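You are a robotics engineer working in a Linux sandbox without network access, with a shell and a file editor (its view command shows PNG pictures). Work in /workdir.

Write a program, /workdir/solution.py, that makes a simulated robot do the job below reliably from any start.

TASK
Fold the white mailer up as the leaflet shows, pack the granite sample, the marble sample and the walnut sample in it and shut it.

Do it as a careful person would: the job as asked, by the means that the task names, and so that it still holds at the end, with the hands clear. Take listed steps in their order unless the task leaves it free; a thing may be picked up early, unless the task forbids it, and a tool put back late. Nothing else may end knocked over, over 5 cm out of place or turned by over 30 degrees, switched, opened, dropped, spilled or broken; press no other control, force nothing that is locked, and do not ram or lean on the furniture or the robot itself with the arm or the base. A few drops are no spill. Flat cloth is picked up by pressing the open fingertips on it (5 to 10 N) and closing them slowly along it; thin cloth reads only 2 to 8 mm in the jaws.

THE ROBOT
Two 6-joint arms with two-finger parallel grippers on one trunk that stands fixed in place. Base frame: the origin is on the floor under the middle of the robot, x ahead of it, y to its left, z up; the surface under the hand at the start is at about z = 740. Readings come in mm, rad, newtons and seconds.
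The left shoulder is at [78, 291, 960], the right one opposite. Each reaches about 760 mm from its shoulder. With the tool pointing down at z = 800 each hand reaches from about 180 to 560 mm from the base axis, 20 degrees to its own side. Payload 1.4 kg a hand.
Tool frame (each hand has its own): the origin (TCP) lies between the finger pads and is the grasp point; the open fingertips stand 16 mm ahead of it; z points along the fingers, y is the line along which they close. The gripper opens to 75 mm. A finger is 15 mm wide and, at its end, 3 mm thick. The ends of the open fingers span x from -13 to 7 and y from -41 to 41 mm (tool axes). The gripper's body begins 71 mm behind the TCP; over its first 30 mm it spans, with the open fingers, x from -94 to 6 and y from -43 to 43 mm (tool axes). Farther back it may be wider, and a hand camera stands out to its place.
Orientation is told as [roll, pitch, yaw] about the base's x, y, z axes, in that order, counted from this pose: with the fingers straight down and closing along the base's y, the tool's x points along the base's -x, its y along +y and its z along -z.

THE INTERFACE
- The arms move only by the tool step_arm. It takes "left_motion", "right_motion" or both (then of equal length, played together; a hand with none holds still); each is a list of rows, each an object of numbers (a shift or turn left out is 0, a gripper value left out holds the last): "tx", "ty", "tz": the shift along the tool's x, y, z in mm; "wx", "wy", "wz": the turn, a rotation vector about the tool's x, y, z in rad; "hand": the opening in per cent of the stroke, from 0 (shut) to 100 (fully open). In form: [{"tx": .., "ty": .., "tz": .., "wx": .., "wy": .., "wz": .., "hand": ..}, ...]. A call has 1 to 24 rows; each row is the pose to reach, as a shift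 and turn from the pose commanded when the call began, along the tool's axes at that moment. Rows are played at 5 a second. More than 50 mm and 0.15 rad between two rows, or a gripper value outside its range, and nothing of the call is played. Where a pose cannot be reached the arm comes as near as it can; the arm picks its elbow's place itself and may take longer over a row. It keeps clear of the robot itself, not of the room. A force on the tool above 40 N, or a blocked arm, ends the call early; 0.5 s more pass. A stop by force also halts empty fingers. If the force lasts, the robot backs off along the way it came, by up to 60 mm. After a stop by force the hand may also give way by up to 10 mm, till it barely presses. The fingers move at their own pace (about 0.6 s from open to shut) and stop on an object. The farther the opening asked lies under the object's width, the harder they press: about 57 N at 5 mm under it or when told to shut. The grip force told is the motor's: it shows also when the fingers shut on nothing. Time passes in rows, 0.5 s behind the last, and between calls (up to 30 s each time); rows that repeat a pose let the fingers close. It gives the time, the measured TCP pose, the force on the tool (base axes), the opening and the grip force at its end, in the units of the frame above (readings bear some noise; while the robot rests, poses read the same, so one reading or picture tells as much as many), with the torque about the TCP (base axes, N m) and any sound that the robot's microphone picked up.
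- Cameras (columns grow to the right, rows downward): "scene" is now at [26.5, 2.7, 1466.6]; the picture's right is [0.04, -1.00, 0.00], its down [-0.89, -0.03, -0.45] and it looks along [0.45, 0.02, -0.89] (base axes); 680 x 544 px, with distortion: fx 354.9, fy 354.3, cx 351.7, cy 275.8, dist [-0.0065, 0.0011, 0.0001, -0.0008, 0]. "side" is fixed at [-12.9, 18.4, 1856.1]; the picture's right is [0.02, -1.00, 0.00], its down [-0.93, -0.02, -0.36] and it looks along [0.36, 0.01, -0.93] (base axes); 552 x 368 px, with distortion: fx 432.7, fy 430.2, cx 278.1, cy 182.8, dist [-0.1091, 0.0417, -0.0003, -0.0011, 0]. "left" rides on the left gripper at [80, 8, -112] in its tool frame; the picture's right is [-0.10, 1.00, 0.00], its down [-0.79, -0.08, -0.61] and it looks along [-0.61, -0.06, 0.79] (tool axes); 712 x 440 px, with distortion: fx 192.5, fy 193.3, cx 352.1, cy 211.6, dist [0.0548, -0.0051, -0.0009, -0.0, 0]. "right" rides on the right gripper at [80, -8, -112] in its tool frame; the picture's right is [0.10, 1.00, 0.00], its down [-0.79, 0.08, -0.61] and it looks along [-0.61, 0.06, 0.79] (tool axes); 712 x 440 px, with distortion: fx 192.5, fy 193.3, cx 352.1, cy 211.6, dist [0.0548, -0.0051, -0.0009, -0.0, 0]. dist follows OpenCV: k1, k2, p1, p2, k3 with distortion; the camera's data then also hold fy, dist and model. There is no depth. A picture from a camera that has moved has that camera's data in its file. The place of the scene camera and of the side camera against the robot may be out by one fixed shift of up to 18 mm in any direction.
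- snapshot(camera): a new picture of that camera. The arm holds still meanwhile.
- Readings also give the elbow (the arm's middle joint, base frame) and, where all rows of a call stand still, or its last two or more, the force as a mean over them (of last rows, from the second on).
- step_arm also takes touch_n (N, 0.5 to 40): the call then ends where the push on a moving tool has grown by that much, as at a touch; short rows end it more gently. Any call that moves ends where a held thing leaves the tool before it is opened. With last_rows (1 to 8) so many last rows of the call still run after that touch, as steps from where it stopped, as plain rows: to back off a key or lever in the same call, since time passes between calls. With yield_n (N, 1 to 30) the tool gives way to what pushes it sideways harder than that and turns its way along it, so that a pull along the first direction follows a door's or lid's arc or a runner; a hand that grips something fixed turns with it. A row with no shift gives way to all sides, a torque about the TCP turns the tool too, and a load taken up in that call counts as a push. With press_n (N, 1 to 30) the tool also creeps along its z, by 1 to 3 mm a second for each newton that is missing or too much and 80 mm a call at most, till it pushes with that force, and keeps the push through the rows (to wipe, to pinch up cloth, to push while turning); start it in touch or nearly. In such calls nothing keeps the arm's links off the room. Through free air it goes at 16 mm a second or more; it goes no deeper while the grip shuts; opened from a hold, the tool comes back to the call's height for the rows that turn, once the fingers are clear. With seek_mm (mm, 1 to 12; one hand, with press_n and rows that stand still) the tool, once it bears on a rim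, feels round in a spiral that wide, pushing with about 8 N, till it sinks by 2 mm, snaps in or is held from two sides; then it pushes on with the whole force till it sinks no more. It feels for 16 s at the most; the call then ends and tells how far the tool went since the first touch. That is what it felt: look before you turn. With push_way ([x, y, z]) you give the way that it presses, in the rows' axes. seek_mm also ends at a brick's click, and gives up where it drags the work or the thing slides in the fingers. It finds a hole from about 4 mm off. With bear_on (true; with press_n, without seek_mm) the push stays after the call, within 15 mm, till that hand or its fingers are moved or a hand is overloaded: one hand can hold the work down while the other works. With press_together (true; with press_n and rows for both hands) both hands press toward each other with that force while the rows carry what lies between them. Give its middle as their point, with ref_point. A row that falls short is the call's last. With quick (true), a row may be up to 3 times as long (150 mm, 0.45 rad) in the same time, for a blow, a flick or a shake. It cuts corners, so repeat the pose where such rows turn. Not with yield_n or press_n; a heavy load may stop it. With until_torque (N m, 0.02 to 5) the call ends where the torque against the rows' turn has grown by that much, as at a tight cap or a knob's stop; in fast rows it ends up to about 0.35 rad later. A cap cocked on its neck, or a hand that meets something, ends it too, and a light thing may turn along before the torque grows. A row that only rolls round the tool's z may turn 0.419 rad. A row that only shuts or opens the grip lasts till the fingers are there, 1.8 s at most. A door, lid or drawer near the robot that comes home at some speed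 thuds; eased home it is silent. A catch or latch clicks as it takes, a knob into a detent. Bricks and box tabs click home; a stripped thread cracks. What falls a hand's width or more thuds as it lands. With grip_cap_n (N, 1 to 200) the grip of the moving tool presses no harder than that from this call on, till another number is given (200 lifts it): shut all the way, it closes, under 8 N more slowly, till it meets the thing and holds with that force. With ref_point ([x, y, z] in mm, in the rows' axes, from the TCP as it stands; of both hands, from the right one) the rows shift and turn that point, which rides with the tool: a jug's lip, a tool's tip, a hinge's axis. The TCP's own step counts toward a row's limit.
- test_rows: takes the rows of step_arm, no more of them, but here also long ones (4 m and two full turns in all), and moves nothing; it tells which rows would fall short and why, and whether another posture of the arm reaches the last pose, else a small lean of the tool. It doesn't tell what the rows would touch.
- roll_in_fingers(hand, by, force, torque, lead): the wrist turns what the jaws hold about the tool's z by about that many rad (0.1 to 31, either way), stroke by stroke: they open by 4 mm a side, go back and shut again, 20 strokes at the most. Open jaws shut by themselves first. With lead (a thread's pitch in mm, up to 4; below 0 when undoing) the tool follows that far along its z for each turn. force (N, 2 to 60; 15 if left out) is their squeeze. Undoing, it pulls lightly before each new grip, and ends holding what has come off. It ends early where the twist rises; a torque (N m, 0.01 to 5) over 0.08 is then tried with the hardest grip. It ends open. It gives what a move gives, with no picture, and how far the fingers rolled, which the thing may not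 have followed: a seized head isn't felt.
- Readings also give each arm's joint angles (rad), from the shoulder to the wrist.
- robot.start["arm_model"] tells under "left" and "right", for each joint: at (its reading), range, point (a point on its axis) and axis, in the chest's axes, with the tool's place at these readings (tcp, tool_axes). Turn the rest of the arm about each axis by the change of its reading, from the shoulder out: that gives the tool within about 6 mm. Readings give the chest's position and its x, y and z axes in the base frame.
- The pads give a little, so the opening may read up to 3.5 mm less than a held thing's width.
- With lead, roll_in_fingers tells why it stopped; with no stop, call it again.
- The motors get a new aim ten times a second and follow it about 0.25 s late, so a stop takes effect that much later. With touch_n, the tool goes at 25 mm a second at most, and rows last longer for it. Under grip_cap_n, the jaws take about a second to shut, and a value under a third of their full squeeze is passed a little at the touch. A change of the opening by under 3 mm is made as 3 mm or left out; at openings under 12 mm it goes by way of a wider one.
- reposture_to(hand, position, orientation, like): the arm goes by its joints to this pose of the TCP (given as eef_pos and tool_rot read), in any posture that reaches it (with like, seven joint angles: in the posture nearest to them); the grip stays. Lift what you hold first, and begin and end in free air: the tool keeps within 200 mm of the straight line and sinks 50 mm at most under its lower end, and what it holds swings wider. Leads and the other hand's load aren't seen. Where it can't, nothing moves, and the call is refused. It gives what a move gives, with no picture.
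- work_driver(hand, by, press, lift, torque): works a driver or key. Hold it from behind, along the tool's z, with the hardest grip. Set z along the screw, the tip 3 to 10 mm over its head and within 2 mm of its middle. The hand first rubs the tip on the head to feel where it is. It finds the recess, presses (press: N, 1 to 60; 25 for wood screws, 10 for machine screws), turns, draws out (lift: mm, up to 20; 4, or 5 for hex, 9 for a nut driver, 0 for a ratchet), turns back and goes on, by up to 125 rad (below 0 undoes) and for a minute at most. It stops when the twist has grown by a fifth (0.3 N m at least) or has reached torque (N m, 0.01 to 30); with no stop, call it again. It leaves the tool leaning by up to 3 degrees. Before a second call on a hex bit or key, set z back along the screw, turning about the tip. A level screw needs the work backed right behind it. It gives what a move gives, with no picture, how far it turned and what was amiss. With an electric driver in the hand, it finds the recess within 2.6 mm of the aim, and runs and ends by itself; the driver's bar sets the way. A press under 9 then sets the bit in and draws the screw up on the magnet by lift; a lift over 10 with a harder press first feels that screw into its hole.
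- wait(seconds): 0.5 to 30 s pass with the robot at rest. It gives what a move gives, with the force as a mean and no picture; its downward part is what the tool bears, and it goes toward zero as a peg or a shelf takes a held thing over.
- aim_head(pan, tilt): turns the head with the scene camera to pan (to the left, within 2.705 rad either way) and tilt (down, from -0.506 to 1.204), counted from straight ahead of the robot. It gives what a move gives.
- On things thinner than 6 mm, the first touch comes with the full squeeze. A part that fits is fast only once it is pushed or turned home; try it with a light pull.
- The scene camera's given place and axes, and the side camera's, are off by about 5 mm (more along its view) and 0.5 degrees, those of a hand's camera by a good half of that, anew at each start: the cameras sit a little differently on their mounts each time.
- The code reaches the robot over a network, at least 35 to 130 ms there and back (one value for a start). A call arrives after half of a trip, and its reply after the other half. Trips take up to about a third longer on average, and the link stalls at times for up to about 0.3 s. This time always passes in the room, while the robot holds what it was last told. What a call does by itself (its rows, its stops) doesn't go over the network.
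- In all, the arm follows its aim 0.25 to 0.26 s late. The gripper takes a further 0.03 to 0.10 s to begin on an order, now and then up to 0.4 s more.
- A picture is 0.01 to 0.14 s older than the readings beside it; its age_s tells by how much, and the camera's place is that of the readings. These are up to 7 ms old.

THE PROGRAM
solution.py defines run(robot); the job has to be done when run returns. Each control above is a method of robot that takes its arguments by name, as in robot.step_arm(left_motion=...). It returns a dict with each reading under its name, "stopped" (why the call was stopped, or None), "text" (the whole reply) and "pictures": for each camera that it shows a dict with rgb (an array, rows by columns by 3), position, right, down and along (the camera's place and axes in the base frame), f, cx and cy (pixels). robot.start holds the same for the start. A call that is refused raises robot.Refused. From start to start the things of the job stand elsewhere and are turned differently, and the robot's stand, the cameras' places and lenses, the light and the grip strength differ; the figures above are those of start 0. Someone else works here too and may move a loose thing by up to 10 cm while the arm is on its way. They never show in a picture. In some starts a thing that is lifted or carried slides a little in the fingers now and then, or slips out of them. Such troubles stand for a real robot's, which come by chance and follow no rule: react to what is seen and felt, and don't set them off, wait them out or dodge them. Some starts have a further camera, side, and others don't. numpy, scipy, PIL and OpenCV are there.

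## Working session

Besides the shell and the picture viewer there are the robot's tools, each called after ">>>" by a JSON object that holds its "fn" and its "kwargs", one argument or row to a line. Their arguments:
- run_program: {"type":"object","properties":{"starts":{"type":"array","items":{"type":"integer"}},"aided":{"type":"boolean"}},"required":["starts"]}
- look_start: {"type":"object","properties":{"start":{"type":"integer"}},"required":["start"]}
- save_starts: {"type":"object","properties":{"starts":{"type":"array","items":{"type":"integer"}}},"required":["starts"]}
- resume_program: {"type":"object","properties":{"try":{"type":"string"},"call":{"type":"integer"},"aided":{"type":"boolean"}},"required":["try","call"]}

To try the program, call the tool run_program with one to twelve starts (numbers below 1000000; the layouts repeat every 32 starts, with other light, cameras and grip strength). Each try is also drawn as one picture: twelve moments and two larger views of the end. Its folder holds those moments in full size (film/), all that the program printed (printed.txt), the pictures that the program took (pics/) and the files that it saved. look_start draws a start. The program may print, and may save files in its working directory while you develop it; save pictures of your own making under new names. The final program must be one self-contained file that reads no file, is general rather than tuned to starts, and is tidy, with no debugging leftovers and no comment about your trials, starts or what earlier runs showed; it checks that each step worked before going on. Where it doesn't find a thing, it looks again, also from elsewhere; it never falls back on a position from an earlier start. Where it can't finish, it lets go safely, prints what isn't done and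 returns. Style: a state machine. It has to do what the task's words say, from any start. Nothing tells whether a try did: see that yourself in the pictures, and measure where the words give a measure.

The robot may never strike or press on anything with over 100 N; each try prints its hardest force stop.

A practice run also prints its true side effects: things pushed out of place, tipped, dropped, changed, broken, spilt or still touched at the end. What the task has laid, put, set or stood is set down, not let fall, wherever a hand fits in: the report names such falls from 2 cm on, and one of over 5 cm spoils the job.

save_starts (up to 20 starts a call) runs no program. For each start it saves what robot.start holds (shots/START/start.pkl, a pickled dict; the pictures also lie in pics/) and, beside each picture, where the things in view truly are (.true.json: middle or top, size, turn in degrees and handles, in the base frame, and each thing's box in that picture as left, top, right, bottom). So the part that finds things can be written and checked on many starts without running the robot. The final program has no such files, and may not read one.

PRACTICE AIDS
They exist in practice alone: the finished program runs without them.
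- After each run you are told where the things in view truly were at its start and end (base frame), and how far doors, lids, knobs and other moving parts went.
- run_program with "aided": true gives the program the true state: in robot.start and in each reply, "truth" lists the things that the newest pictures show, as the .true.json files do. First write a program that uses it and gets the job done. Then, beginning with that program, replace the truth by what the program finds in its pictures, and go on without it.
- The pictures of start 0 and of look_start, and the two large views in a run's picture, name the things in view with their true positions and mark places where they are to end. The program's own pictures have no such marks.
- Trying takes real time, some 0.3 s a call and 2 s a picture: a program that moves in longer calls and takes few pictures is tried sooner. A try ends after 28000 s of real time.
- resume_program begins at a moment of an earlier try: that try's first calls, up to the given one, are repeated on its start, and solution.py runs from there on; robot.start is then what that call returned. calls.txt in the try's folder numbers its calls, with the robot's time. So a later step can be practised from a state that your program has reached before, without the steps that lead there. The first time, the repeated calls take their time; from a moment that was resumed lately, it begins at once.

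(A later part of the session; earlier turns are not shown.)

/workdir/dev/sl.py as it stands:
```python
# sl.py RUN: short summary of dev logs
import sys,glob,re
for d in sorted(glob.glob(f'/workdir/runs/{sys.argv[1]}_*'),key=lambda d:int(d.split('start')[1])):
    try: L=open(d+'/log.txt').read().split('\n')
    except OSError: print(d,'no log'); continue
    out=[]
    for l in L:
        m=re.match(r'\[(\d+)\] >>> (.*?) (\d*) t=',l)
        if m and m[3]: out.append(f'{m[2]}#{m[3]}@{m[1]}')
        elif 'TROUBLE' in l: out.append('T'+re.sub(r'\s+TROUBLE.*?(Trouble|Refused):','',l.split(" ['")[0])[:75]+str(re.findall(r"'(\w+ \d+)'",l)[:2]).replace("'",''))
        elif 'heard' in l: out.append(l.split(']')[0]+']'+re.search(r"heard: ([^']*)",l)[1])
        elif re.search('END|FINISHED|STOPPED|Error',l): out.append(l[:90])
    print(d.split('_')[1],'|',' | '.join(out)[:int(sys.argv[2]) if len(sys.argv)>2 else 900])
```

>>> {"fn": "run_program", "kwargs": {
  "starts": [67,79,84,85,76,78,80,97,82,83],
  "aided": true
}}

```text
start 67: the program ran to its end; ended at 1217 s after 676 calls; force stops 0; side effects: none; picture: runs/091_start67/film.png
truly, at the start (base frame, mm): white mailer middle [355.0, -81.0, 741.0], turned -143.0 degrees; granite sample middle [499.0, 224.0, 749.0], turned -163.0 degrees; white mailer inside top [357.0, -84.0, 743.0], turned -143.0 degrees; marble sample middle [360.0, 250.0, 749.0], turned -23.0 degrees; walnut sample middle [249.0, -346.0, 749.0], turned -53.0 degrees; white mailer right outer wall middle [242.0, -165.0, 741.0], turned to 0.0 degrees (shut 90.0, open 0.0); white mailer back wall middle [410.0, -156.0, 741.0], turned to -0.0 degrees (shut 90.0, open 0.0); white mailer right back ear middle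 [303.0, -234.0, 741.0], turned to 0.0 degrees (shut 90.0, open 0.0); white mailer right wall top middle [214.0, -185.0, 741.0], turned to 0.0 degrees (shut 90.0, open 0.0); white mailer front wall middle [299.0, -7.0, 741.0], turned to 0.0 degrees (shut 90.0, open 0.0); white mailer right front ear middle [194.0, -86.0, 741.0], turned to -0.0 degrees (shut 90.0, open 0.0); white mailer right inner wall middle [187.0, -206.0, 741.0], turned to 0.0 degrees (shut 90.0, open 0.0); white mailer lid middle [465.0, -229.0, 741.0], turned to -0.0 degrees (shut 90.0, open 0.0); white mailer right lid wing middle [369.0, -302.0, 741.0], turned to 0.0 degrees (shut 90.0, open 0.0); white mailer left outer wall middle [467.0, 3.0, 741.0], turned to 0.0 degrees (shut 90.0, open 0.0); white mailer left front ear middle [406.0, 72.0, 741.0], turned to -0.0 degrees (shut 90.0, open 0.0)
truly, at the end (base frame, mm): white mailer middle [380.0, -29.0, 741.0], turned -90.0 degrees; granite sample middle [386.0, 22.0, 752.0], turned -93.0 degrees; white mailer inside top [384.0, -29.0, 743.0], turned -90.0 degrees; marble sample middle [388.0, -29.0, 752.0], turned -92.0 degrees; walnut sample middle [384.0, -80.0, 752.0], turned -92.0 degrees; white mailer left wall top middle [381.0, 76.0, 804.0], turned to 93.6 degrees (shut 90.0, open 0.0); white mailer right wall top middle [380.0, -134.0, 805.0], turned to 88.5 degrees (shut 90.0, open 0.0); white mailer left outer wall middle [381.0, 80.0, 773.0], turned to 89.6 degrees (shut 90.0, open 0.0); white mailer right outer wall middle [379.0, -137.0, 773.0], turned to 89.6 degrees (shut 90.0, open 0.0); white mailer left back ear middle [414.0, 76.0, 771.0], turned to 89.6 degrees (shut 90.0, open 0.0); white mailer left inner wall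 middle [381.0, 73.0, 773.0], turned to 85.8 degrees (shut 90.0, open 0.0); white mailer right inner wall middle [380.0, -130.0, 774.0], turned to 90.9 degrees (shut 90.0, open 0.0); white mailer left lid wing middle [381.0, 67.0, 779.0], turned to 94.1 degrees (shut 90.0, open 0.0); white mailer right lid wing middle [380.0, -124.0, 779.0], turned to 94.2 degrees (shut 90.0, open 0.0); white mailer left front ear middle [347.0, 77.0, 772.0], turned to 89.5 degrees (shut 90.0, open 0.0); white mailer right front ear middle [345.0, -134.0, 772.0], turned to 89.5 degrees (shut 90.0, open 0.0)
truly, parts that move: white mailer right outer wall turns from 90 (shut) to 0 (open) degrees: 0 at the start, 0 to 90.5 on the way, 89.6 at the end; white mailer back wall turns from 90 (shut) to 0 (open) degrees: -0 at the start, -0 to 152.9 on the way, 91 at the end; white mailer right back ear turns from 90 (shut) to 0 (open) degrees: 0 at the start, -47.5 to 160.1 on the way, 89.6 at the end; white mailer right wall top turns from 90 (shut) to 0 (open) degrees: 0 at the start, 0 to 99.1 on the way, 88.5 at the end; white mailer front wall turns from 90 (shut) to 0 (open) degrees: 0 at the start, 0 to 159.5 on the way, 89.4 at the end; white mailer right front ear turns from 90 (shut) to 0 (open) degrees: -0 at the start, -73.3 to 157.2 on the way, 89.5 at the end; white mailer right inner wall turns from 90 (shut) to 0 (open) degrees: 0 at the start, 0 to 107.2 on the way, 90.9 at the end; white mailer lid turns from 90 (shut) to 0 (open) degrees: -0 at the start, -22.2 to 91.3 on the way, 91.2 at the end
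end None {'clear bench': 2, 'press lid': 1}

start 79: the program ran to its end; ended at 1282 s after 675 calls; force stops 1, the hardest at 40 N; side effects: none; picture: runs/091_start79/film.png
truly, at the start (base frame, mm): white mailer middle [492.0, -156.0, 741.0], turned 136.0 degrees; granite sample middle [399.0, 293.0, 749.0], turned 178.0 degrees; white mailer inside top [489.0, -159.0, 743.0], turned 136.0 degrees; marble sample middle [516.0, 413.0, 749.0], turned -39.0 degrees; walnut sample middle [624.0, -472.0, 749.0], turned -161.0 degrees; white mailer right back ear middle [333.0, -131.0, 741.0], turned to 0.0 degrees (shut 90.0, open 0.0); white mailer back wall middle [428.0, -224.0, 741.0], turned to -0.0 degrees (shut 90.0, open 0.0); white mailer right lid wing middle [277.0, -207.0, 741.0], turned to 0.0 degrees (shut 90.0, open 0.0); white mailer right inner wall middle [341.0, -12.0, 741.0], turned to 0.0 degrees (shut 90.0, open 0.0); white mailer right outer wall middle [391.0, -59.0, 741.0], turned to 0.0 degrees (shut 90.0, open 0.0); white mailer lid middle [364.0, -290.0, 741.0], turned to -0.0 degrees (shut 90.0, open 0.0); white mailer right wall top middle [365.0, -35.0, 741.0], turned to 0.0 degrees (shut 90.0, open 0.0); white mailer right front ear middle [460.0, 2.0, 741.0], turned to -0.0 degrees (shut 90.0, open 0.0); white mailer tuck flap middle [304.0, -353.0, 741.0], turned to -0.0 degrees (shut 90.0, open 0.0); white mailer front wall middle [556.0, -89.0, 741.0], turned to 0.0 degrees (shut 90.0, open 0.0); white mailer left back ear middle [524.0, -314.0, 741.0], turned to 0.0 degrees (shut 90.0, open 0.0)
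truly, at the end (base frame, mm): white mailer middle [380.0, -36.0, 741.0], turned -89.0 degrees; granite sample middle [381.0, 13.0, 752.0], turned -89.0 degrees; white mailer inside top [384.0, -36.0, 743.0], turned -89.0 degrees; marble sample middle [383.0, -36.0, 752.0], turned -92.0 degrees; walnut sample middle [384.0, -90.0, 752.0], turned -89.0 degrees; white mailer right wall top middle [381.0, -141.0, 804.0], turned to 92.8 degrees (shut 90.0, open 0.0); white mailer left wall top middle [379.0, 69.0, 804.0], turned to 94.9 degrees (shut 90.0, open 0.0); white mailer right outer wall middle [382.0, -145.0, 773.0], turned to 89.6 degrees (shut 90.0, open 0.0); white mailer right back ear middle [415.0, -141.0, 771.0], turned to 89.6 degrees (shut 90.0, open 0.0); white mailer left outer wall middle [379.0, 72.0, 773.0], turned to 89.6 degrees (shut 90.0, open 0.0); white mailer right inner wall middle [381.0, -138.0, 773.0], turned to 86.6 degrees (shut 90.0, open 0.0); white mailer left back ear middle [413.0, 69.0, 771.0], turned to 89.6 degrees (shut 90.0, open 0.0); white mailer right lid wing middle [382.0, -130.0, 779.0], turned to 97.6 degrees (shut 90.0, open 0.0); white mailer left inner wall middle [379.0, 66.0, 773.0], turned to 85.5 degrees (shut 90.0, open 0.0); white mailer right front ear middle [347.0, -142.0, 772.0], turned to 89.5 degrees (shut 90.0, open 0.0); white mailer left lid wing middle [380.0, 58.0, 779.0], turned to 96.8 degrees (shut 90.0, open 0.0)
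truly, parts that move: white mailer right back ear turns from 90 (shut) to 0 (open) degrees: 0 at the start, -47.4 to 160.1 on the way, 89.6 at the end; white mailer back wall turns from 90 (shut) to 0 (open) degrees: -0 at the start, -0 to 152.9 on the way, 91.2 at the end; white mailer right lid wing turns from 90 (shut) to 0 (open) degrees: 0 at the start, -36.3 to 164.8 on the way, 97.6 at the end; white mailer right inner wall turns from 90 (shut) to 0 (open) degrees: 0 at the start, 0 to 108.6 on the way, 86.6 at the end; white mailer right outer wall turns from 90 (shut) to 0 (open) degrees: 0 at the start, 0 to 90.5 on the way, 89.6 at the end; white mailer lid turns from 90 (shut) to 0 (open) degrees: -0 at the start, -22 to 91 on the way, 91 at the end; white mailer right wall top turns from 90 (shut) to 0 (open) degrees: 0 at the start, 0 to 99 on the way, 92.8 at the end; white mailer right front ear turns from 90 (shut) to 0 (open) degrees: -0 at the start, -76.4 to 157.1 on the way, 89.5 at the end
end None {'bring mailer': 1, 'place mailer': 1, 'pack walnut': 1}

start 84: the program ran to its end; ended at 1263 s after 659 calls; force stops 0; side effects: none; picture: runs/091_start84/film.png
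truly, at the start (base frame, mm): white mailer middle [479.0, -165.0, 741.0], turned -27.0 degrees; granite sample middle [508.0, 355.0, 749.0], turned -171.0 degrees; white mailer inside top [481.0, -162.0, 743.0], turned -27.0 degrees; marble sample middle [606.0, 285.0, 749.0], turned -74.0 degrees; walnut sample middle [677.0, -450.0, 749.0], turned -110.0 degrees; white mailer left front ear middle [319.0, -187.0, 741.0], turned to -0.0 degrees (shut 90.0, open 0.0); white mailer left wall top middle [323.0, -86.0, 741.0], turned to -0.0 degrees (shut 90.0, open 0.0); white mailer left outer wall middle [354.0, -102.0, 741.0], turned to -0.0 degrees (shut 90.0, open 0.0); white mailer left inner wall middle [292.0, -71.0, 741.0], turned to -0.0 degrees (shut 90.0, open 0.0); white mailer front wall middle [437.0, -248.0, 741.0], turned to 0.0 degrees (shut 90.0, open 0.0); white mailer left back ear middle [402.0, -24.0, 741.0], turned to 0.0 degrees (shut 90.0, open 0.0); white mailer back wall middle [521.0, -82.0, 741.0], turned to -0.0 degrees (shut 90.0, open 0.0); white mailer left lid wing middle [455.0, 55.0, 741.0], turned to 0.0 degrees (shut 90.0, open 0.0); white mailer right front ear middle [556.0, -307.0, 741.0], turned to -0.0 degrees (shut 90.0, open 0.0); white mailer right outer wall middle [604.0, -228.0, 741.0], turned to 0.0 degrees (shut 90.0, open 0.0); white mailer lid middle [562.0, 0.0, 741.0], turned to -0.0 degrees (shut 90.0, open 0.0)
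truly, at the end (base frame, mm): white mailer middle [376.0, -6.0, 741.0], turned -89.0 degrees; granite sample middle [370.0, 45.0, 752.0], turned -90.0 degrees; white mailer inside top [380.0, -6.0, 743.0], turned -89.0 degrees; marble sample middle [382.0, -7.0, 752.0], turned -91.0 degrees; walnut sample middle [378.0, -58.0, 752.0], turned -88.0 degrees; white mailer left wall top middle [375.0, 99.0, 804.0], turned to 94.9 degrees (shut 90.0, open 0.0); white mailer right wall top middle [377.0, -112.0, 805.0], turned to 89.2 degrees (shut 90.0, open 0.0); white mailer left outer wall middle [374.0, 102.0, 773.0], turned to 89.6 degrees (shut 90.0, open 0.0); white mailer right outer wall middle [377.0, -115.0, 773.0], turned to 89.6 degrees (shut 90.0, open 0.0); white mailer left back ear middle [408.0, 99.0, 771.0], turned to 89.6 degrees (shut 90.0, open 0.0); white mailer right back ear middle [410.0, -111.0, 771.0], turned to 89.6 degrees (shut 90.0, open 0.0); white mailer left inner wall middle [375.0, 96.0, 773.0], turned to 85.5 degrees (shut 90.0, open 0.0); white mailer right inner wall middle [377.0, -108.0, 774.0], turned to 90.2 degrees (shut 90.0, open 0.0); white mailer left lid wing middle [375.0, 89.0, 779.0], turned to 93.1 degrees (shut 90.0, open 0.0); white mailer right lid wing middle [377.0, -101.0, 779.0], turned to 94.8 degrees (shut 90.0, open 0.0); white mailer left front ear middle [340.0, 98.0, 772.0], turned to 89.5 degrees (shut 90.0, open 0.0)
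truly, parts that move: white mailer left front ear turns from 90 (shut) to 0 (open) degrees: -0 at the start, -75.5 to 158.6 on the way, 89.5 at the end; white mailer left wall top turns from 90 (shut) to 0 (open) degrees: -0 at the start, -0 to 98.9 on the way, 94.9 at the end; white mailer left outer wall turns from 90 (shut) to 0 (open) degrees: -0 at the start, -0.1 to 90.4 on the way, 89.6 at the end; white mailer left inner wall turns from 90 (shut) to 0 (open) degrees: -0 at the start, -0 to 109.8 on the way, 85.5 at the end; white mailer front wall turns from 90 (shut) to 0 (open) degrees: 0 at the start, 0 to 160.2 on the way, 89.2 at the end; white mailer left back ear turns from 90 (shut) to 0 (open) degrees: 0 at the start, -50.2 to 159.4 on the way, 89.6 at the end; white mailer back wall turns from 90 (shut) to 0 (open) degrees: -0 at the start, -0 to 153.7 on the way, 91.2 at the end; white mailer left lid wing turns from 90 (shut) to 0 (open) degrees: 0 at the start, 0 to 157.3 on the way, 93.1 at the end
end None {'bring mailer': 1, 'pack walnut': 1, 'press lid': 1}

start 85: the program ran to its end; ended at 1107 s after 603 calls; force stops 0; side effects: none; picture: runs/091_start85/film.png
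truly, at the start (base frame, mm): white mailer middle [416.0, 111.0, 741.0], turned -116.0 degrees; granite sample middle [249.0, 383.0, 749.0], turned 102.0 degrees; white mailer inside top [419.0, 109.0, 743.0], turned -116.0 degrees; marble sample middle [438.0, 405.0, 749.0], turned 177.0 degrees; walnut sample middle [349.0, -390.0, 749.0], turned 83.0 degrees; white mailer right front ear middle [275.0, 32.0, 741.0], turned to -0.0 degrees (shut 90.0, open 0.0); white mailer right wall top middle [339.0, -46.0, 741.0], turned to 0.0 degrees (shut 90.0, open 0.0); white mailer right outer wall middle [354.0, -15.0, 741.0], turned to 0.0 degrees (shut 90.0, open 0.0); white mailer right inner wall middle [324.0, -77.0, 741.0], turned to 0.0 degrees (shut 90.0, open 0.0); white mailer right back ear middle [440.0, -48.0, 741.0], turned to 0.0 degrees (shut 90.0, open 0.0); white mailer front wall middle [332.0, 152.0, 741.0], turned to 0.0 degrees (shut 90.0, open 0.0); white mailer left front ear middle [392.0, 270.0, 741.0], turned to -0.0 degrees (shut 90.0, open 0.0); white mailer back wall middle [500.0, 70.0, 741.0], turned to -0.0 degrees (shut 90.0, open 0.0); white mailer left outer wall middle [477.0, 237.0, 741.0], turned to 0.0 degrees (shut 90.0, open 0.0); white mailer left wall top middle [493.0, 268.0, 741.0], turned to 0.0 degrees (shut 90.0, open 0.0); white mailer right lid wing middle [530.0, -79.0, 741.0], turned to 0.0 degrees (shut 90.0, open 0.0)
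truly, at the end (base frame, mm): white mailer middle [387.0, -11.0, 741.0], turned -91.0 degrees; granite sample middle [392.0, 43.0, 752.0], turned 88.0 degrees; walnut sample middle [393.0, -62.0, 752.0], turned 91.0 degrees; white mailer left wall top middle [388.0, 94.0, 804.0], turned to 92.2 degrees (shut 90.0, open 0.0); white mailer right wall top middle [386.0, -116.0, 805.0], turned to 85.4 degrees (shut 90.0, open 0.0); white mailer left outer wall middle [388.0, 97.0, 773.0], turned to 89.6 degrees (shut 90.0, open 0.0); white mailer left back ear middle [422.0, 93.0, 771.0], turned to 89.6 degrees (shut 90.0, open 0.0); white mailer left inner wall middle [388.0, 90.0, 773.0], turned to 87.1 degrees (shut 90.0, open 0.0); white mailer left lid wing middle [389.0, 84.0, 779.0], turned to 95.4 degrees (shut 90.0, open 0.0); white mailer right outer wall middle [386.0, -120.0, 773.0], turned to 89.6 degrees (shut 90.0, open 0.0); white mailer left front ear middle [354.0, 94.0, 772.0], turned to 89.6 degrees (shut 90.0, open 0.0); white mailer right inner wall middle [386.0, -113.0, 774.0], turned to 94.0 degrees (shut 90.0, open 0.0); white mailer right lid wing middle [386.0, -107.0, 779.0], turned to 94.1 degrees (shut 90.0, open 0.0); white mailer right front ear middle [352.0, -116.0, 772.0], turned to 89.5 degrees (shut 90.0, open 0.0); white mailer lid middle [388.0, -11.0, 802.0], turned to 91.2 degrees (shut 90.0, open 0.0); white mailer back wall middle [448.0, -12.0, 773.0], turned to 91.0 degrees (shut 90.0, open 0.0)
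truly, parts that move: white mailer right front ear turns from 90 (shut) to 0 (open) degrees: -0 at the start, -72.5 to 158.3 on the way, 89.5 at the end; white mailer right wall top turns from 90 (shut) to 0 (open) degrees: 0 at the start, 0 to 99.2 on the way, 85.4 at the end; white mailer right outer wall turns from 90 (shut) to 0 (open) degrees: 0 at the start, 0 to 90.4 on the way, 89.6 at the end; white mailer right inner wall turns from 90 (shut) to 0 (open) degrees: 0 at the start, 0 to 107.4 on the way, 94 at the end; white mailer right back ear turns from 90 (shut) to 0 (open) degrees: 0 at the start, -48.8 to 159.3 on the way, 89.5 at the end; white mailer front wall turns from 90 (shut) to 0 (open) degrees: 0 at the start, 0 to 159.2 on the way, 89.3 at the end; white mailer left front ear turns from 90 (shut) to 0 (open) degrees: -0 at the start, -72.5 to 157.3 on the way, 89.6 at the end; white mailer back wall turns from 90 (shut) to 0 (open) degrees: -0 at the start, -0 to 153.3 on the way, 91 at the end
end None {'pack granite': 1}

start 76: the program ran to its end; ended at 1228 s after 643 calls; force stops 0; side effects: none; picture: runs/091_start76/film.png
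truly, at the start (base frame, mm): white mailer middle [454.0, -12.0, 741.0], turned -95.0 degrees; granite sample middle [627.0, 202.0, 749.0], turned -111.0 degrees; white mailer inside top [458.0, -13.0, 743.0], turned -95.0 degrees; marble sample middle [441.0, 350.0, 749.0], turned 145.0 degrees; walnut sample middle [326.0, -268.0, 749.0], turned -146.0 degrees; white mailer left front ear middle [374.0, 128.0, 741.0], turned to -0.0 degrees (shut 90.0, open 0.0); white mailer left inner wall middle [473.0, 196.0, 741.0], turned to 0.0 degrees (shut 90.0, open 0.0); white mailer left wall top middle [470.0, 162.0, 741.0], turned to 0.0 degrees (shut 90.0, open 0.0); white mailer left outer wall middle [466.0, 127.0, 741.0], turned to 0.0 degrees (shut 90.0, open 0.0); white mailer right front ear middle [351.0, -136.0, 741.0], turned to -0.0 degrees (shut 90.0, open 0.0); white mailer front wall middle [361.0, -4.0, 741.0], turned to 0.0 degrees (shut 90.0, open 0.0); white mailer right outer wall middle [441.0, -152.0, 741.0], turned to 0.0 degrees (shut 90.0, open 0.0); white mailer left back ear middle [557.0, 111.0, 741.0], turned to 0.0 degrees (shut 90.0, open 0.0); white mailer right wall top middle [438.0, -187.0, 741.0], turned to 0.0 degrees (shut 90.0, open 0.0); white mailer right inner wall middle [435.0, -221.0, 741.0], turned to 0.0 degrees (shut 90.0, open 0.0); white mailer right back ear middle [533.0, -153.0, 741.0], turned to 0.0 degrees (shut 90.0, open 0.0)
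truly, at the end (base frame, mm): white mailer middle [405.0, -13.0, 741.0], turned -89.0 degrees; granite sample middle [407.0, 39.0, 752.0], turned -90.0 degrees; white mailer inside top [409.0, -13.0, 743.0], turned -89.0 degrees; marble sample middle [408.0, -10.0, 752.0], turned 89.0 degrees; walnut sample middle [415.0, -62.0, 752.0], turned -90.0 degrees; white mailer left wall top middle [403.0, 93.0, 804.0], turned to 92.8 degrees (shut 90.0, open 0.0); white mailer right wall top middle [406.0, -118.0, 805.0], turned to 89.9 degrees (shut 90.0, open 0.0); white mailer left outer wall middle [403.0, 96.0, 773.0], turned to 89.6 degrees (shut 90.0, open 0.0); white mailer right outer wall middle [407.0, -121.0, 773.0], turned to 89.6 degrees (shut 90.0, open 0.0); white mailer left inner wall middle [403.0, 89.0, 773.0], turned to 86.5 degrees (shut 90.0, open 0.0); white mailer left back ear middle [437.0, 93.0, 771.0], turned to 89.6 degrees (shut 90.0, open 0.0); white mailer left lid wing middle [404.0, 83.0, 779.0], turned to 94.4 degrees (shut 90.0, open 0.0); white mailer left front ear middle [369.0, 92.0, 772.0], turned to 89.6 degrees (shut 90.0, open 0.0); white mailer right inner wall middle [406.0, -114.0, 774.0], turned to 89.4 degrees (shut 90.0, open 0.0); white mailer right front ear middle [372.0, -118.0, 772.0], turned to 89.5 degrees (shut 90.0, open 0.0); white mailer right lid wing middle [407.0, -108.0, 779.0], turned to 94.6 degrees (shut 90.0, open 0.0)
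truly, parts that move: white mailer left front ear turns from 90 (shut) to 0 (open) degrees: -0 at the start, -69.5 to 157.6 on the way, 89.6 at the end; white mailer left inner wall turns from 90 (shut) to 0 (open) degrees: 0 at the start, 0 to 109.3 on the way, 86.5 at the end; white mailer left wall top turns from 90 (shut) to 0 (open) degrees: 0 at the start, 0 to 98.1 on the way, 92.8 at the end; white mailer left outer wall turns from 90 (shut) to 0 (open) degrees: 0 at the start, -0.1 to 90.2 on the way, 89.6 at the end; white mailer right front ear turns from 90 (shut) to 0 (open) degrees: -0 at the start, -69.5 to 158.9 on the way, 89.5 at the end; white mailer front wall turns from 90 (shut) to 0 (open) degrees: 0 at the start, 0 to 158.3 on the way, 89.2 at the end; white mailer right outer wall turns from 90 (shut) to 0 (open) degrees: 0 at the start, 0 to 90.4 on the way, 89.6 at the end; white mailer left back ear turns from 90 (shut) to 0 (open) degrees: 0 at the start, -53.1 to 156.9 on the way, 89.6 at the end
end None {'clear bench': 1}

start 78: the program ran to its end; ended at 1254 s after 696 calls; force stops 1, the hardest at 40 N; side effects: none; picture: runs/091_start78/film.png
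truly, at the start (base frame, mm): white mailer middle [310.0, 20.0, 741.0], turned -64.0 degrees; granite sample middle [275.0, 342.0, 749.0], turned 120.0 degrees; white mailer inside top [314.0, 21.0, 743.0], turned -64.0 degrees; marble sample middle [466.0, 320.0, 749.0], turned -130.0 degrees; walnut sample middle [314.0, -365.0, 749.0], turned 142.0 degrees; white mailer front wall middle [227.0, -21.0, 741.0], turned to 0.0 degrees (shut 90.0, open 0.0); white mailer right front ear middle [285.0, -140.0, 741.0], turned to -0.0 degrees (shut 90.0, open 0.0); white mailer right outer wall middle [371.0, -107.0, 741.0], turned to 0.0 degrees (shut 90.0, open 0.0); white mailer left back ear middle [335.0, 179.0, 741.0], turned to 0.0 degrees (shut 90.0, open 0.0); white mailer left outer wall middle [249.0, 146.0, 741.0], turned to 0.0 degrees (shut 90.0, open 0.0); white mailer left wall top middle [234.0, 177.0, 741.0], turned to 0.0 degrees (shut 90.0, open 0.0); white mailer right wall top middle [386.0, -138.0, 741.0], turned to 0.0 degrees (shut 90.0, open 0.0); white mailer left inner wall middle [219.0, 208.0, 741.0], turned to 0.0 degrees (shut 90.0, open 0.0); white mailer back wall middle [394.0, 60.0, 741.0], turned to -0.0 degrees (shut 90.0, open 0.0); white mailer right inner wall middle [401.0, -169.0, 741.0], turned to 0.0 degrees (shut 90.0, open 0.0); white mailer right back ear middle [450.0, -60.0, 741.0], turned to 0.0 degrees (shut 90.0, open 0.0)
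truly, at the end (base frame, mm): white mailer middle [379.0, -60.0, 741.0], turned -90.0 degrees; granite sample middle [381.0, -10.0, 752.0], turned 90.0 degrees; walnut sample middle [378.0, -112.0, 752.0], turned 90.0 degrees; white mailer right wall top middle [379.0, -166.0, 804.0], turned to 90.9 degrees (shut 90.0, open 0.0); white mailer left wall top middle [379.0, 45.0, 804.0], turned to 93.0 degrees (shut 90.0, open 0.0); white mailer left outer wall middle [379.0, 48.0, 773.0], turned to 89.6 degrees (shut 90.0, open 0.0); white mailer right outer wall middle [379.0, -169.0, 773.0], turned to 89.6 degrees (shut 90.0, open 0.0); white mailer left back ear middle [413.0, 45.0, 771.0], turned to 89.6 degrees (shut 90.0, open 0.0); white mailer right back ear middle [412.0, -166.0, 771.0], turned to 89.6 degrees (shut 90.0, open 0.0); white mailer left inner wall middle [379.0, 41.0, 773.0], turned to 86.3 degrees (shut 90.0, open 0.0); white mailer right inner wall middle [379.0, -162.0, 773.0], turned to 88.4 degrees (shut 90.0, open 0.0); white mailer left lid wing middle [380.0, 34.0, 779.0], turned to 95.1 degrees (shut 90.0, open 0.0); white mailer right lid wing middle [379.0, -154.0, 779.0], turned to 98.3 degrees (shut 90.0, open 0.0); white mailer left front ear middle [345.0, 45.0, 772.0], turned to 89.6 degrees (shut 90.0, open 0.0); white mailer lid middle [380.0, -60.0, 802.0], turned to 91.5 degrees (shut 90.0, open 0.0); white mailer back wall middle [440.0, -61.0, 773.0], turned to 90.7 degrees (shut 90.0, open 0.0)
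truly, parts that move: white mailer front wall turns from 90 (shut) to 0 (open) degrees: 0 at the start, 0 to 159.7 on the way, 89.4 at the end; white mailer right front ear turns from 90 (shut) to 0 (open) degrees: -0 at the start, -74.1 to 157.4 on the way, 89.5 at the end; white mailer right outer wall turns from 90 (shut) to 0 (open) degrees: 0 at the start, 0 to 90.4 on the way, 89.6 at the end; white mailer left back ear turns from 90 (shut) to 0 (open) degrees: 0 at the start, -51.9 to 160.1 on the way, 89.6 at the end; white mailer left outer wall turns from 90 (shut) to 0 (open) degrees: 0 at the start, -0.1 to 90.4 on the way, 89.6 at the end; white mailer left wall top turns from 90 (shut) to 0 (open) degrees: 0 at the start, 0 to 98.5 on the way, 93 at the end; white mailer right wall top turns from 90 (shut) to 0 (open) degrees: 0 at the start, 0 to 99.4 on the way, 90.9 at the end; white mailer left inner wall turns from 90 (shut) to 0 (open) degrees: 0 at the start, 0 to 107.9 on the way, 86.3 at the end
pack granite: a move ended early: stopped in row 4 (left hand): the held thing left the tool; the commanded pose is now the measured one
end None {'find samples': 1, 'pack granite': 2, 'shut lid': 1}

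start 80: the program ran to its end; ended at 1159 s after 645 calls; force stops 0; side effects: none; picture: runs/091_start80/film.png
truly, at the start (base frame, mm): white mailer middle [426.0, -60.0, 741.0], turned -108.0 degrees; granite sample middle [290.0, 143.0, 749.0], turned 13.0 degrees; white mailer inside top [429.0, -62.0, 743.0], turned -108.0 degrees; marble sample middle [380.0, 266.0, 749.0], turned 170.0 degrees; walnut sample middle [384.0, -410.0, 749.0], turned 93.0 degrees; white mailer right outer wall middle [382.0, -194.0, 741.0], turned to 0.0 degrees (shut 90.0, open 0.0); white mailer right wall top middle [372.0, -227.0, 741.0], turned to 0.0 degrees (shut 90.0, open 0.0); white mailer right front ear middle [297.0, -158.0, 741.0], turned to -0.0 degrees (shut 90.0, open 0.0); white mailer right inner wall middle [361.0, -259.0, 741.0], turned to 0.0 degrees (shut 90.0, open 0.0); white mailer right back ear middle [472.0, -215.0, 741.0], turned to 0.0 degrees (shut 90.0, open 0.0); white mailer front wall middle [337.0, -32.0, 741.0], turned to 0.0 degrees (shut 90.0, open 0.0); white mailer back wall middle [514.0, -89.0, 741.0], turned to -0.0 degrees (shut 90.0, open 0.0); white mailer left front ear middle [379.0, 94.0, 741.0], turned to -0.0 degrees (shut 90.0, open 0.0); white mailer right lid wing middle [565.0, -232.0, 741.0], turned to 0.0 degrees (shut 90.0, open 0.0); white mailer lid middle [601.0, -117.0, 741.0], turned to -0.0 degrees (shut 90.0, open 0.0); white mailer left outer wall middle [469.0, 73.0, 741.0], turned to 0.0 degrees (shut 90.0, open 0.0)
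truly, at the end (base frame, mm): white mailer middle [383.0, -12.0, 741.0], turned -90.0 degrees; granite sample middle [387.0, 38.0, 752.0], turned 89.0 degrees; white mailer inside top [387.0, -12.0, 743.0], turned -90.0 degrees; walnut sample middle [388.0, -64.0, 752.0], turned 89.0 degrees; white mailer right wall top middle [383.0, -117.0, 804.0], turned to 92.7 degrees (shut 90.0, open 0.0); white mailer left wall top middle [382.0, 93.0, 805.0], turned to 86.5 degrees (shut 90.0, open 0.0); white mailer right outer wall middle [383.0, -120.0, 773.0], turned to 89.6 degrees (shut 90.0, open 0.0); white mailer left outer wall middle [382.0, 97.0, 773.0], turned to 89.6 degrees (shut 90.0, open 0.0); white mailer left back ear middle [416.0, 93.0, 771.0], turned to 89.7 degrees (shut 90.0, open 0.0); white mailer right inner wall middle [383.0, -113.0, 773.0], turned to 86.6 degrees (shut 90.0, open 0.0); white mailer left inner wall middle [382.0, 90.0, 774.0], turned to 92.9 degrees (shut 90.0, open 0.0); white mailer right lid wing middle [383.0, -107.0, 779.0], turned to 94.5 degrees (shut 90.0, open 0.0); white mailer left lid wing middle [382.0, 83.0, 779.0], turned to 95.8 degrees (shut 90.0, open 0.0); white mailer right front ear middle [349.0, -117.0, 772.0], turned to 89.5 degrees (shut 90.0, open 0.0); white mailer left front ear middle [348.0, 93.0, 772.0], turned to 89.8 degrees (shut 90.0, open 0.0); white mailer lid middle [383.0, -12.0, 802.0], turned to 91.0 degrees (shut 90.0, open 0.0)
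truly, parts that move: white mailer right outer wall turns from 90 (shut) to 0 (open) degrees: 0 at the start, 0 to 90.4 on the way, 89.6 at the end; white mailer right wall top turns from 90 (shut) to 0 (open) degrees: 0 at the start, 0 to 99.2 on the way, 92.7 at the end; white mailer right front ear turns from 90 (shut) to 0 (open) degrees: -0 at the start, -72.5 to 157.3 on the way, 89.5 at the end; white mailer right inner wall turns from 90 (shut) to 0 (open) degrees: 0 at the start, 0 to 109.6 on the way, 86.6 at the end; white mailer right back ear turns from 90 (shut) to 0 (open) degrees: 0 at the start, -48.5 to 158.1 on the way, 89.6 at the end; white mailer front wall turns from 90 (shut) to 0 (open) degrees: 0 at the start, 0 to 159.2 on the way, 89.2 at the end; white mailer back wall turns from 90 (shut) to 0 (open) degrees: -0 at the start, -0 to 153.2 on the way, 91.2 at the end; white mailer left front ear turns from 90 (shut) to 0 (open) degrees: -0 at the start, -72.5 to 157.6 on the way, 89.8 at the end
end None {'clear bench': 1}

start 97: the program ran to its end; ended at 1203 s after 638 calls; force stops 0; side effects: none; picture: runs/091_start97/film.png
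truly, at the start (base frame, mm): white mailer middle [558.0, -57.0, 741.0], turned 111.0 degrees; granite sample middle [399.0, 372.0, 749.0], turned -17.0 degrees; white mailer inside top [554.0, -58.0, 743.0], turned 111.0 degrees; marble sample middle [542.0, 326.0, 749.0], turned 64.0 degrees; walnut sample middle [539.0, -361.0, 749.0], turned -106.0 degrees; white mailer tuck flap middle [303.0, -153.0, 741.0], turned to -0.0 degrees (shut 90.0, open 0.0); white mailer lid middle [385.0, -122.0, 741.0], turned to 0.0 degrees (shut 90.0, open 0.0); white mailer right lid wing middle [342.0, -10.0, 741.0], turned to 0.0 degrees (shut 90.0, open 0.0); white mailer right back ear middle [425.0, 34.0, 741.0], turned to 0.0 degrees (shut 90.0, open 0.0); white mailer right inner wall middle [484.0, 139.0, 741.0], turned to 0.0 degrees (shut 90.0, open 0.0); white mailer right wall top middle [496.0, 107.0, 741.0], turned to 0.0 degrees (shut 90.0, open 0.0); white mailer back wall middle [470.0, -90.0, 741.0], turned to -0.0 degrees (shut 90.0, open 0.0); white mailer left lid wing middle [427.0, -235.0, 741.0], turned to 0.0 degrees (shut 90.0, open 0.0); white mailer right outer wall middle [508.0, 74.0, 741.0], turned to 0.0 degrees (shut 90.0, open 0.0); white mailer left back ear middle [519.0, -213.0, 741.0], turned to 0.0 degrees (shut 90.0, open 0.0); white mailer right front ear middle [597.0, 99.0, 741.0], turned to -0.0 degrees (shut 90.0, open 0.0)
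truly, at the end (base frame, mm): white mailer middle [376.0, -9.0, 741.0], turned -91.0 degrees; granite sample middle [380.0, 41.0, 752.0], turned -91.0 degrees; marble sample middle [382.0, -8.0, 752.0], turned 88.0 degrees; walnut sample middle [379.0, -62.0, 752.0], turned -90.0 degrees; white mailer left wall top middle [377.0, 96.0, 805.0], turned to 85.4 degrees (shut 90.0, open 0.0); white mailer right wall top middle [375.0, -114.0, 804.0], turned to 92.7 degrees (shut 90.0, open 0.0); white mailer left outer wall middle [377.0, 100.0, 773.0], turned to 89.6 degrees (shut 90.0, open 0.0); white mailer right outer wall middle [375.0, -117.0, 773.0], turned to 89.6 degrees (shut 90.0, open 0.0); white mailer left back ear middle [411.0, 96.0, 771.0], turned to 89.6 degrees (shut 90.0, open 0.0); white mailer left inner wall middle [377.0, 92.0, 774.0], turned to 93.9 degrees (shut 90.0, open 0.0); white mailer right back ear middle [408.0, -114.0, 771.0], turned to 89.6 degrees (shut 90.0, open 0.0); white mailer left lid wing middle [378.0, 87.0, 779.0], turned to 92.9 degrees (shut 90.0, open 0.0); white mailer right inner wall middle [375.0, -110.0, 773.0], turned to 86.6 degrees (shut 90.0, open 0.0); white mailer right lid wing middle [376.0, -104.0, 779.0], turned to 94.9 degrees (shut 90.0, open 0.0); white mailer left front ear middle [343.0, 96.0, 772.0], turned to 89.7 degrees (shut 90.0, open 0.0); white mailer right front ear middle [340.0, -114.0, 772.0], turned to 89.5 degrees (shut 90.0, open 0.0)
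truly, parts that move: white mailer tuck flap turns from 90 (shut) to 0 (open) degrees: -0 at the start, -0 to 116 on the way, 88.1 at the end; white mailer lid turns from 90 (shut) to 0 (open) degrees: 0 at the start, -22.1 to 91.5 on the way, 91.5 at the end; white mailer right lid wing turns from 90 (shut) to 0 (open) degrees: 0 at the start, -32.7 to 160.3 on the way, 94.9 at the end; white mailer right back ear turns from 90 (shut) to 0 (open) degrees: 0 at the start, -50.7 to 157.2 on the way, 89.6 at the end; white mailer right inner wall turns from 90 (shut) to 0 (open) degrees: 0 at the start, 0 to 107.7 on the way, 86.6 at the end; white mailer right wall top turns from 90 (shut) to 0 (open) degrees: 0 at the start, 0 to 99.4 on the way, 92.7 at the end; white mailer back wall turns from 90 (shut) to 0 (open) degrees: -0 at the start, -0 to 153.8 on the way, 90.7 at the end; white mailer left lid wing turns from 90 (shut) to 0 (open) degrees: 0 at the start, 0 to 164.1 on the way, 92.9 at the end
end None {'bring mailer': 3}

start 82: the program ran to its end; ended at 1156 s after 621 calls; force stops 0; side effects: none; picture: runs/091_start82/film.png
truly, at the start (base frame, mm): white mailer middle [439.0, -138.0, 741.0], turned -33.0 degrees; granite sample middle [467.0, 395.0, 749.0], turned 167.0 degrees; white mailer inside top [442.0, -135.0, 743.0], turned -33.0 degrees; marble sample middle [477.0, 232.0, 749.0], turned -103.0 degrees; walnut sample middle [437.0, -363.0, 749.0], turned 76.0 degrees; white mailer left front ear middle [278.0, -142.0, 741.0], turned to -0.0 degrees (shut 90.0, open 0.0); white mailer left outer wall middle [323.0, -61.0, 741.0], turned to 0.0 degrees (shut 90.0, open 0.0); white mailer left wall top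 middle [293.0, -42.0, 741.0], turned to 0.0 degrees (shut 90.0, open 0.0); white mailer front wall middle [388.0, -216.0, 741.0], turned to 0.0 degrees (shut 90.0, open 0.0); white mailer left inner wall middle [265.0, -23.0, 741.0], turned to 0.0 degrees (shut 90.0, open 0.0); white mailer left back ear middle [379.0, 11.0, 741.0], turned to 0.0 degrees (shut 90.0, open 0.0); white mailer back wall middle [491.0, -61.0, 741.0], turned to -0.0 degrees (shut 90.0, open 0.0); white mailer left lid wing middle [441.0, 83.0, 741.0], turned to 0.0 degrees (shut 90.0, open 0.0); white mailer right front ear middle [500.0, -288.0, 741.0], turned to -0.0 degrees (shut 90.0, open 0.0); white mailer right outer wall middle [556.0, -215.0, 741.0], turned to 0.0 degrees (shut 90.0, open 0.0); white mailer lid middle [541.0, 16.0, 741.0], turned to -0.0 degrees (shut 90.0, open 0.0)
truly, at the end (base frame, mm): white mailer middle [397.0, -15.0, 741.0], turned -87.0 degrees; granite sample middle [401.0, 33.0, 752.0], turned 93.0 degrees; white mailer inside top [401.0, -15.0, 743.0], turned -87.0 degrees; marble sample middle [406.0, -15.0, 752.0], turned -90.0 degrees; walnut sample middle [408.0, -68.0, 752.0], turned 91.0 degrees; white mailer right wall top middle [403.0, -120.0, 804.0], turned to 92.9 degrees (shut 90.0, open 0.0); white mailer left wall top middle [391.0, 90.0, 804.0], turned to 94.9 degrees (shut 90.0, open 0.0); white mailer right outer wall middle [403.0, -123.0, 773.0], turned to 89.6 degrees (shut 90.0, open 0.0); white mailer right inner wall middle [403.0, -116.0, 773.0], turned to 86.4 degrees (shut 90.0, open 0.0); white mailer left outer wall middle [391.0, 93.0, 773.0], turned to 89.6 degrees (shut 90.0, open 0.0); white mailer right front ear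 middle [368.0, -122.0, 772.0], turned to 89.5 degrees (shut 90.0, open 0.0); white mailer right back ear middle [436.0, -118.0, 771.0], turned to 89.6 degrees (shut 90.0, open 0.0); white mailer right lid wing middle [403.0, -110.0, 779.0], turned to 95.0 degrees (shut 90.0, open 0.0); white mailer left back ear middle [425.0, 92.0, 771.0], turned to 89.6 degrees (shut 90.0, open 0.0); white mailer left inner wall middle [391.0, 87.0, 773.0], turned to 85.5 degrees (shut 90.0, open 0.0); white mailer left lid wing middle [392.0, 81.0, 779.0], turned to 92.5 degrees (shut 90.0, open 0.0)
truly, parts that move: white mailer left front ear turns from 90 (shut) to 0 (open) degrees: -0 at the start, -73.5 to 157.8 on the way, 89.5 at the end; white mailer left outer wall turns from 90 (shut) to 0 (open) degrees: 0 at the start, -0.1 to 90.4 on the way, 89.6 at the end; white mailer left wall top turns from 90 (shut) to 0 (open) degrees: 0 at the start, 0 to 98.9 on the way, 94.9 at the end; white mailer front wall turns from 90 (shut) to 0 (open) degrees: 0 at the start, 0 to 159.5 on the way, 89.2 at the end; white mailer left inner wall turns from 90 (shut) to 0 (open) degrees: 0 at the start, 0 to 109.7 on the way, 85.5 at the end; white mailer left back ear turns from 90 (shut) to 0 (open) degrees: 0 at the start, -49.8 to 158.7 on the way, 89.6 at the end; white mailer back wall turns from 90 (shut) to 0 (open) degrees: -0 at the start, -0 to 153.6 on the way, 91 at the end; white mailer left lid wing turns from 90 (shut) to 0 (open) degrees: 0 at the start, 0 to 156.3 on the way, 92.5 at the end
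end None {}

start 83: the program ran to its end; ended at 1142 s after 609 calls; force stops 1, the hardest at 40 N; side effects: none; picture: runs/091_start83/film.png
truly, at the start (base frame, mm): white mailer middle [343.0, 57.0, 741.0], turned -143.0 degrees; granite sample middle [216.0, 379.0, 749.0], turned -100.0 degrees; white mailer inside top [346.0, 54.0, 743.0], turned -143.0 degrees; marble sample middle [444.0, 483.0, 749.0], turned 45.0 degrees; walnut sample middle [451.0, -370.0, 749.0], turned 14.0 degrees; white mailer right outer wall middle [231.0, -27.0, 741.0], turned to 0.0 degrees (shut 90.0, open 0.0); white mailer right back ear middle [293.0, -96.0, 741.0], turned to 0.0 degrees (shut 90.0, open 0.0); white mailer right wall top middle [204.0, -48.0, 741.0], turned to 0.0 degrees (shut 90.0, open 0.0); white mailer right inner wall middle [176.0, -68.0, 741.0], turned to 0.0 degrees (shut 90.0, open 0.0); white mailer back wall middle [399.0, -17.0, 741.0], turned to -0.0 degrees (shut 90.0, open 0.0); white mailer right front ear middle [182.0, 51.0, 741.0], turned to -0.0 degrees (shut 90.0, open 0.0); white mailer right lid wing middle [358.0, -163.0, 741.0], turned to 0.0 degrees (shut 90.0, open 0.0); white mailer front wall middle [288.0, 131.0, 741.0], turned to 0.0 degrees (shut 90.0, open 0.0); white mailer lid middle [454.0, -90.0, 741.0], turned to -0.0 degrees (shut 90.0, open 0.0); white mailer left front ear middle [394.0, 210.0, 741.0], turned to -0.0 degrees (shut 90.0, open 0.0); white mailer left outer wall middle [455.0, 141.0, 741.0], turned to 0.0 degrees (shut 90.0, open 0.0)
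truly, at the end (base frame, mm): white mailer middle [383.0, -13.0, 741.0], turned -91.0 degrees; marble sample middle [384.0, -8.0, 752.0], turned 88.0 degrees; walnut sample middle [386.0, -61.0, 752.0], turned 89.0 degrees; white mailer left wall top middle [385.0, 93.0, 805.0], turned to 89.1 degrees (shut 90.0, open 0.0); white mailer right wall top middle [381.0, -118.0, 805.0], turned to 86.9 degrees (shut 90.0, open 0.0); white mailer left outer wall middle [385.0, 96.0, 773.0], turned to 89.6 degrees (shut 90.0, open 0.0); white mailer left back ear middle [418.0, 92.0, 771.0], turned to 89.6 degrees (shut 90.0, open 0.0); white mailer right outer wall middle [381.0, -121.0, 773.0], turned to 89.6 degrees (shut 90.0, open 0.0); white mailer left inner wall middle [385.0, 89.0, 774.0], turned to 90.2 degrees (shut 90.0, open 0.0); white mailer right back ear middle [415.0, -118.0, 771.0], turned to 89.6 degrees (shut 90.0, open 0.0); white mailer left lid wing middle [385.0, 83.0, 779.0], turned to 92.8 degrees (shut 90.0, open 0.0); white mailer right inner wall middle [381.0, -114.0, 774.0], turned to 92.4 degrees (shut 90.0, open 0.0); white mailer left front ear middle [351.0, 93.0, 772.0], turned to 89.5 degrees (shut 90.0, open 0.0); white mailer right lid wing middle [382.0, -107.0, 779.0], turned to 97.4 degrees (shut 90.0, open 0.0); white mailer right front ear middle [347.0, -117.0, 772.0], turned to 89.5 degrees (shut 90.0, open 0.0); white mailer lid middle [384.0, -13.0, 802.0], turned to 91.5 degrees (shut 90.0, open 0.0)
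truly, parts that move: white mailer right outer wall turns from 90 (shut) to 0 (open) degrees: 0 at the start, 0 to 90.5 on the way, 89.6 at the end; white mailer right back ear turns from 90 (shut) to 0 (open) degrees: 0 at the start, -43.8 to 161.9 on the way, 89.6 at the end; white mailer right wall top turns from 90 (shut) to 0 (open) degrees: 0 at the start, 0 to 99.2 on the way, 86.9 at the end; white mailer right inner wall turns from 90 (shut) to 0 (open) degrees: 0 at the start, -1.3 to 107.5 on the way, 92.4 at the end; white mailer back wall turns from 90 (shut) to 0 (open) degrees: -0 at the start, -0 to 152 on the way, 90.7 at the end; white mailer right front ear turns from 90 (shut) to 0 (open) degrees: -0 at the start, -75.3 to 157 on the way, 89.5 at the end; white mailer right lid wing turns from 90 (shut) to 0 (open) degrees: 0 at the start, -40.1 to 164.5 on the way, 97.4 at the end; white mailer front wall turns from 90 (shut) to 0 (open) degrees: 0 at the start, 0 to 160.1 on the way, 89.4 at the end
end None {'pack granite': 1}
```

```bash
cd /workdir/dev; python3 sl.py 091 700; for d in ../runs/091_*; do echo "$(basename $d): $(grep -A6 '>>> square walls  t' $d/log.txt | grep -m1 '  = ' | grep -oE ' (front|back|lid)=[-0-9/]+' | tr -d '\n')"; grep -E " mv:" $d/log.txt | python3 -c "
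import sys,re
print('     ',' | '.join(' '.join(k+'='+v for k,v in re.findall(r'(\w+)=(-?\d+)',l) if k in (('lo','lt','li','lw','back','lid') if i<2 else ('ro','rt','ri','rw'))) for i,l in enumerate(sys.stdin)))"; done
```

```text
start67 | clear bench#1@61 | clear bench#2@82 | [398]click, click | [468]click, click | press lid#1@662 | [676] FINISHED t=1217 real=1356
start76 | clear bench#1@63 | [387]click, click | [461]click, click | [643] FINISHED t=1227 real=1308
start78 | [365]click, click | [440]click, click | pack granite#1@472 | T[482] a move ended early: stopped in row 4 (left hand): the held thing left[pack_sample 1929, move 300] | find samples#1@498 | pack granite#2@506 | shut lid#1@672 | [696] FINISHED t=1253 real=1369
start79 | bring mailer#1@78 | place mailer#1@198 | [401]click, click | [472]click, click | pack walnut#1@558 | [675] FINISHED t=1282 real=1346
start80 | clear bench#1@62 | [386]click, click | [461]click, click | [645] FINISHED t=1159 real=1290
start82 | [361]click, click | [434]click, click | [621] FINISHED t=1156 real=1235
start83 | [342]click, click | [415]click, click | pack granite#1@446 | [609] FINISHED t=1142 real=1284
start84 | bring mailer#1@146 | [354]click, click | [426]click, click | pack walnut#1@516 | press lid#1@646 | [659] FINISHED t=1262 real=1336
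start85 | [335]click, click | [406]click, click | pack granite#1@437 | [603] FINISHED t=1107 real=1201
start97 | bring mailer#1@61 | bring mailer#2@80 | bring mailer#3@182 | [392]click, click | [461]click, click | [638] FINISHED t=1203 real=1291
091_start67:  front=92/83 back=89/78
      li=7 lt=37 lw=0 lo=90 back=90 | lt=74 li=46 lo=89 back=90 lw=0 | ri=6 rt=38 ro=90 rw=-7 | rt=99 ri=14 ro=90
091_start76:  front=92/80 back=89/80
      li=12 lt=53 lw=0 lo=78 back=89 | li=48 lt=72 lo=82 back=89 lw=0 | ri=9 rt=49 ro=84 rw=-6 | rt=90 ri=26 ro=86
091_start78:  front=93/82 back=89/80
      li=8 lt=47 lw=0 lo=86 back=90 | lt=75 li=45 lo=89 back=90 lw=0 | ri=8 rt=48 ro=86 rw=-10 | rt=98 ri=16 ro=89
091_start79:  front=91/82 back=88/79 lid=3/1
      li=7 lt=41 lw=0 lo=88 back=89 | lt=99 li=18 lo=90 back=89 lw=0 | ri=7 rt=40 ro=89 rw=-8 | rt=99 ri=17 ro=90
091_start80:  front=92/82 back=88/79
      li=7 lt=39 lw=0 lo=90 back=89 | lt=73 li=47 lo=89 back=89 lw=0 | ri=7 rt=39 ro=89 rw=-7 | rt=98 ri=15 ro=89
091_start82:  front=91/81 back=89/79 lid=3/1
      li=8 lt=47 lw=0 lo=82 back=90 | lt=79 li=40 lo=84 back=90 lw=0 | ri=8 rt=45 ro=86 rw=-8 | rt=98 ri=17 ro=88
091_start83:  front=92/83 back=89/78
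      li=12 lt=33 lw=0 lo=90 back=90 | lt=70 li=50 lo=90 back=90 lw=0 | ri=10 rt=33 ro=90 rw=-10 | rt=98 ri=18 ro=90
091_start84:  front=92/81 back=90/80
      li=8 lt=44 lw=0 lo=85 back=90 | lt=98 li=15 lo=88 back=90 lw=0 | ri=7 rt=38 ro=90 rw=-4 | rt=99 ri=16 ro=90
091_start85:  front=91/81 back=90/80
      li=8 lt=46 lw=0 lo=85 back=89 | lt=76 li=43 lo=89 back=89 lw=0 | ri=8 rt=46 ro=84 rw=-8 | rt=96 ri=20 ro=88
091_start97:  front=92/83 back=90/80
      li=7 lt=43 lw=0 lo=87 back=90 | lt=76 li=41 lo=89 back=90 lw=0 | ri=7 rt=43 ro=88 rw=-5 | rt=99 ri=17 ro=89
```

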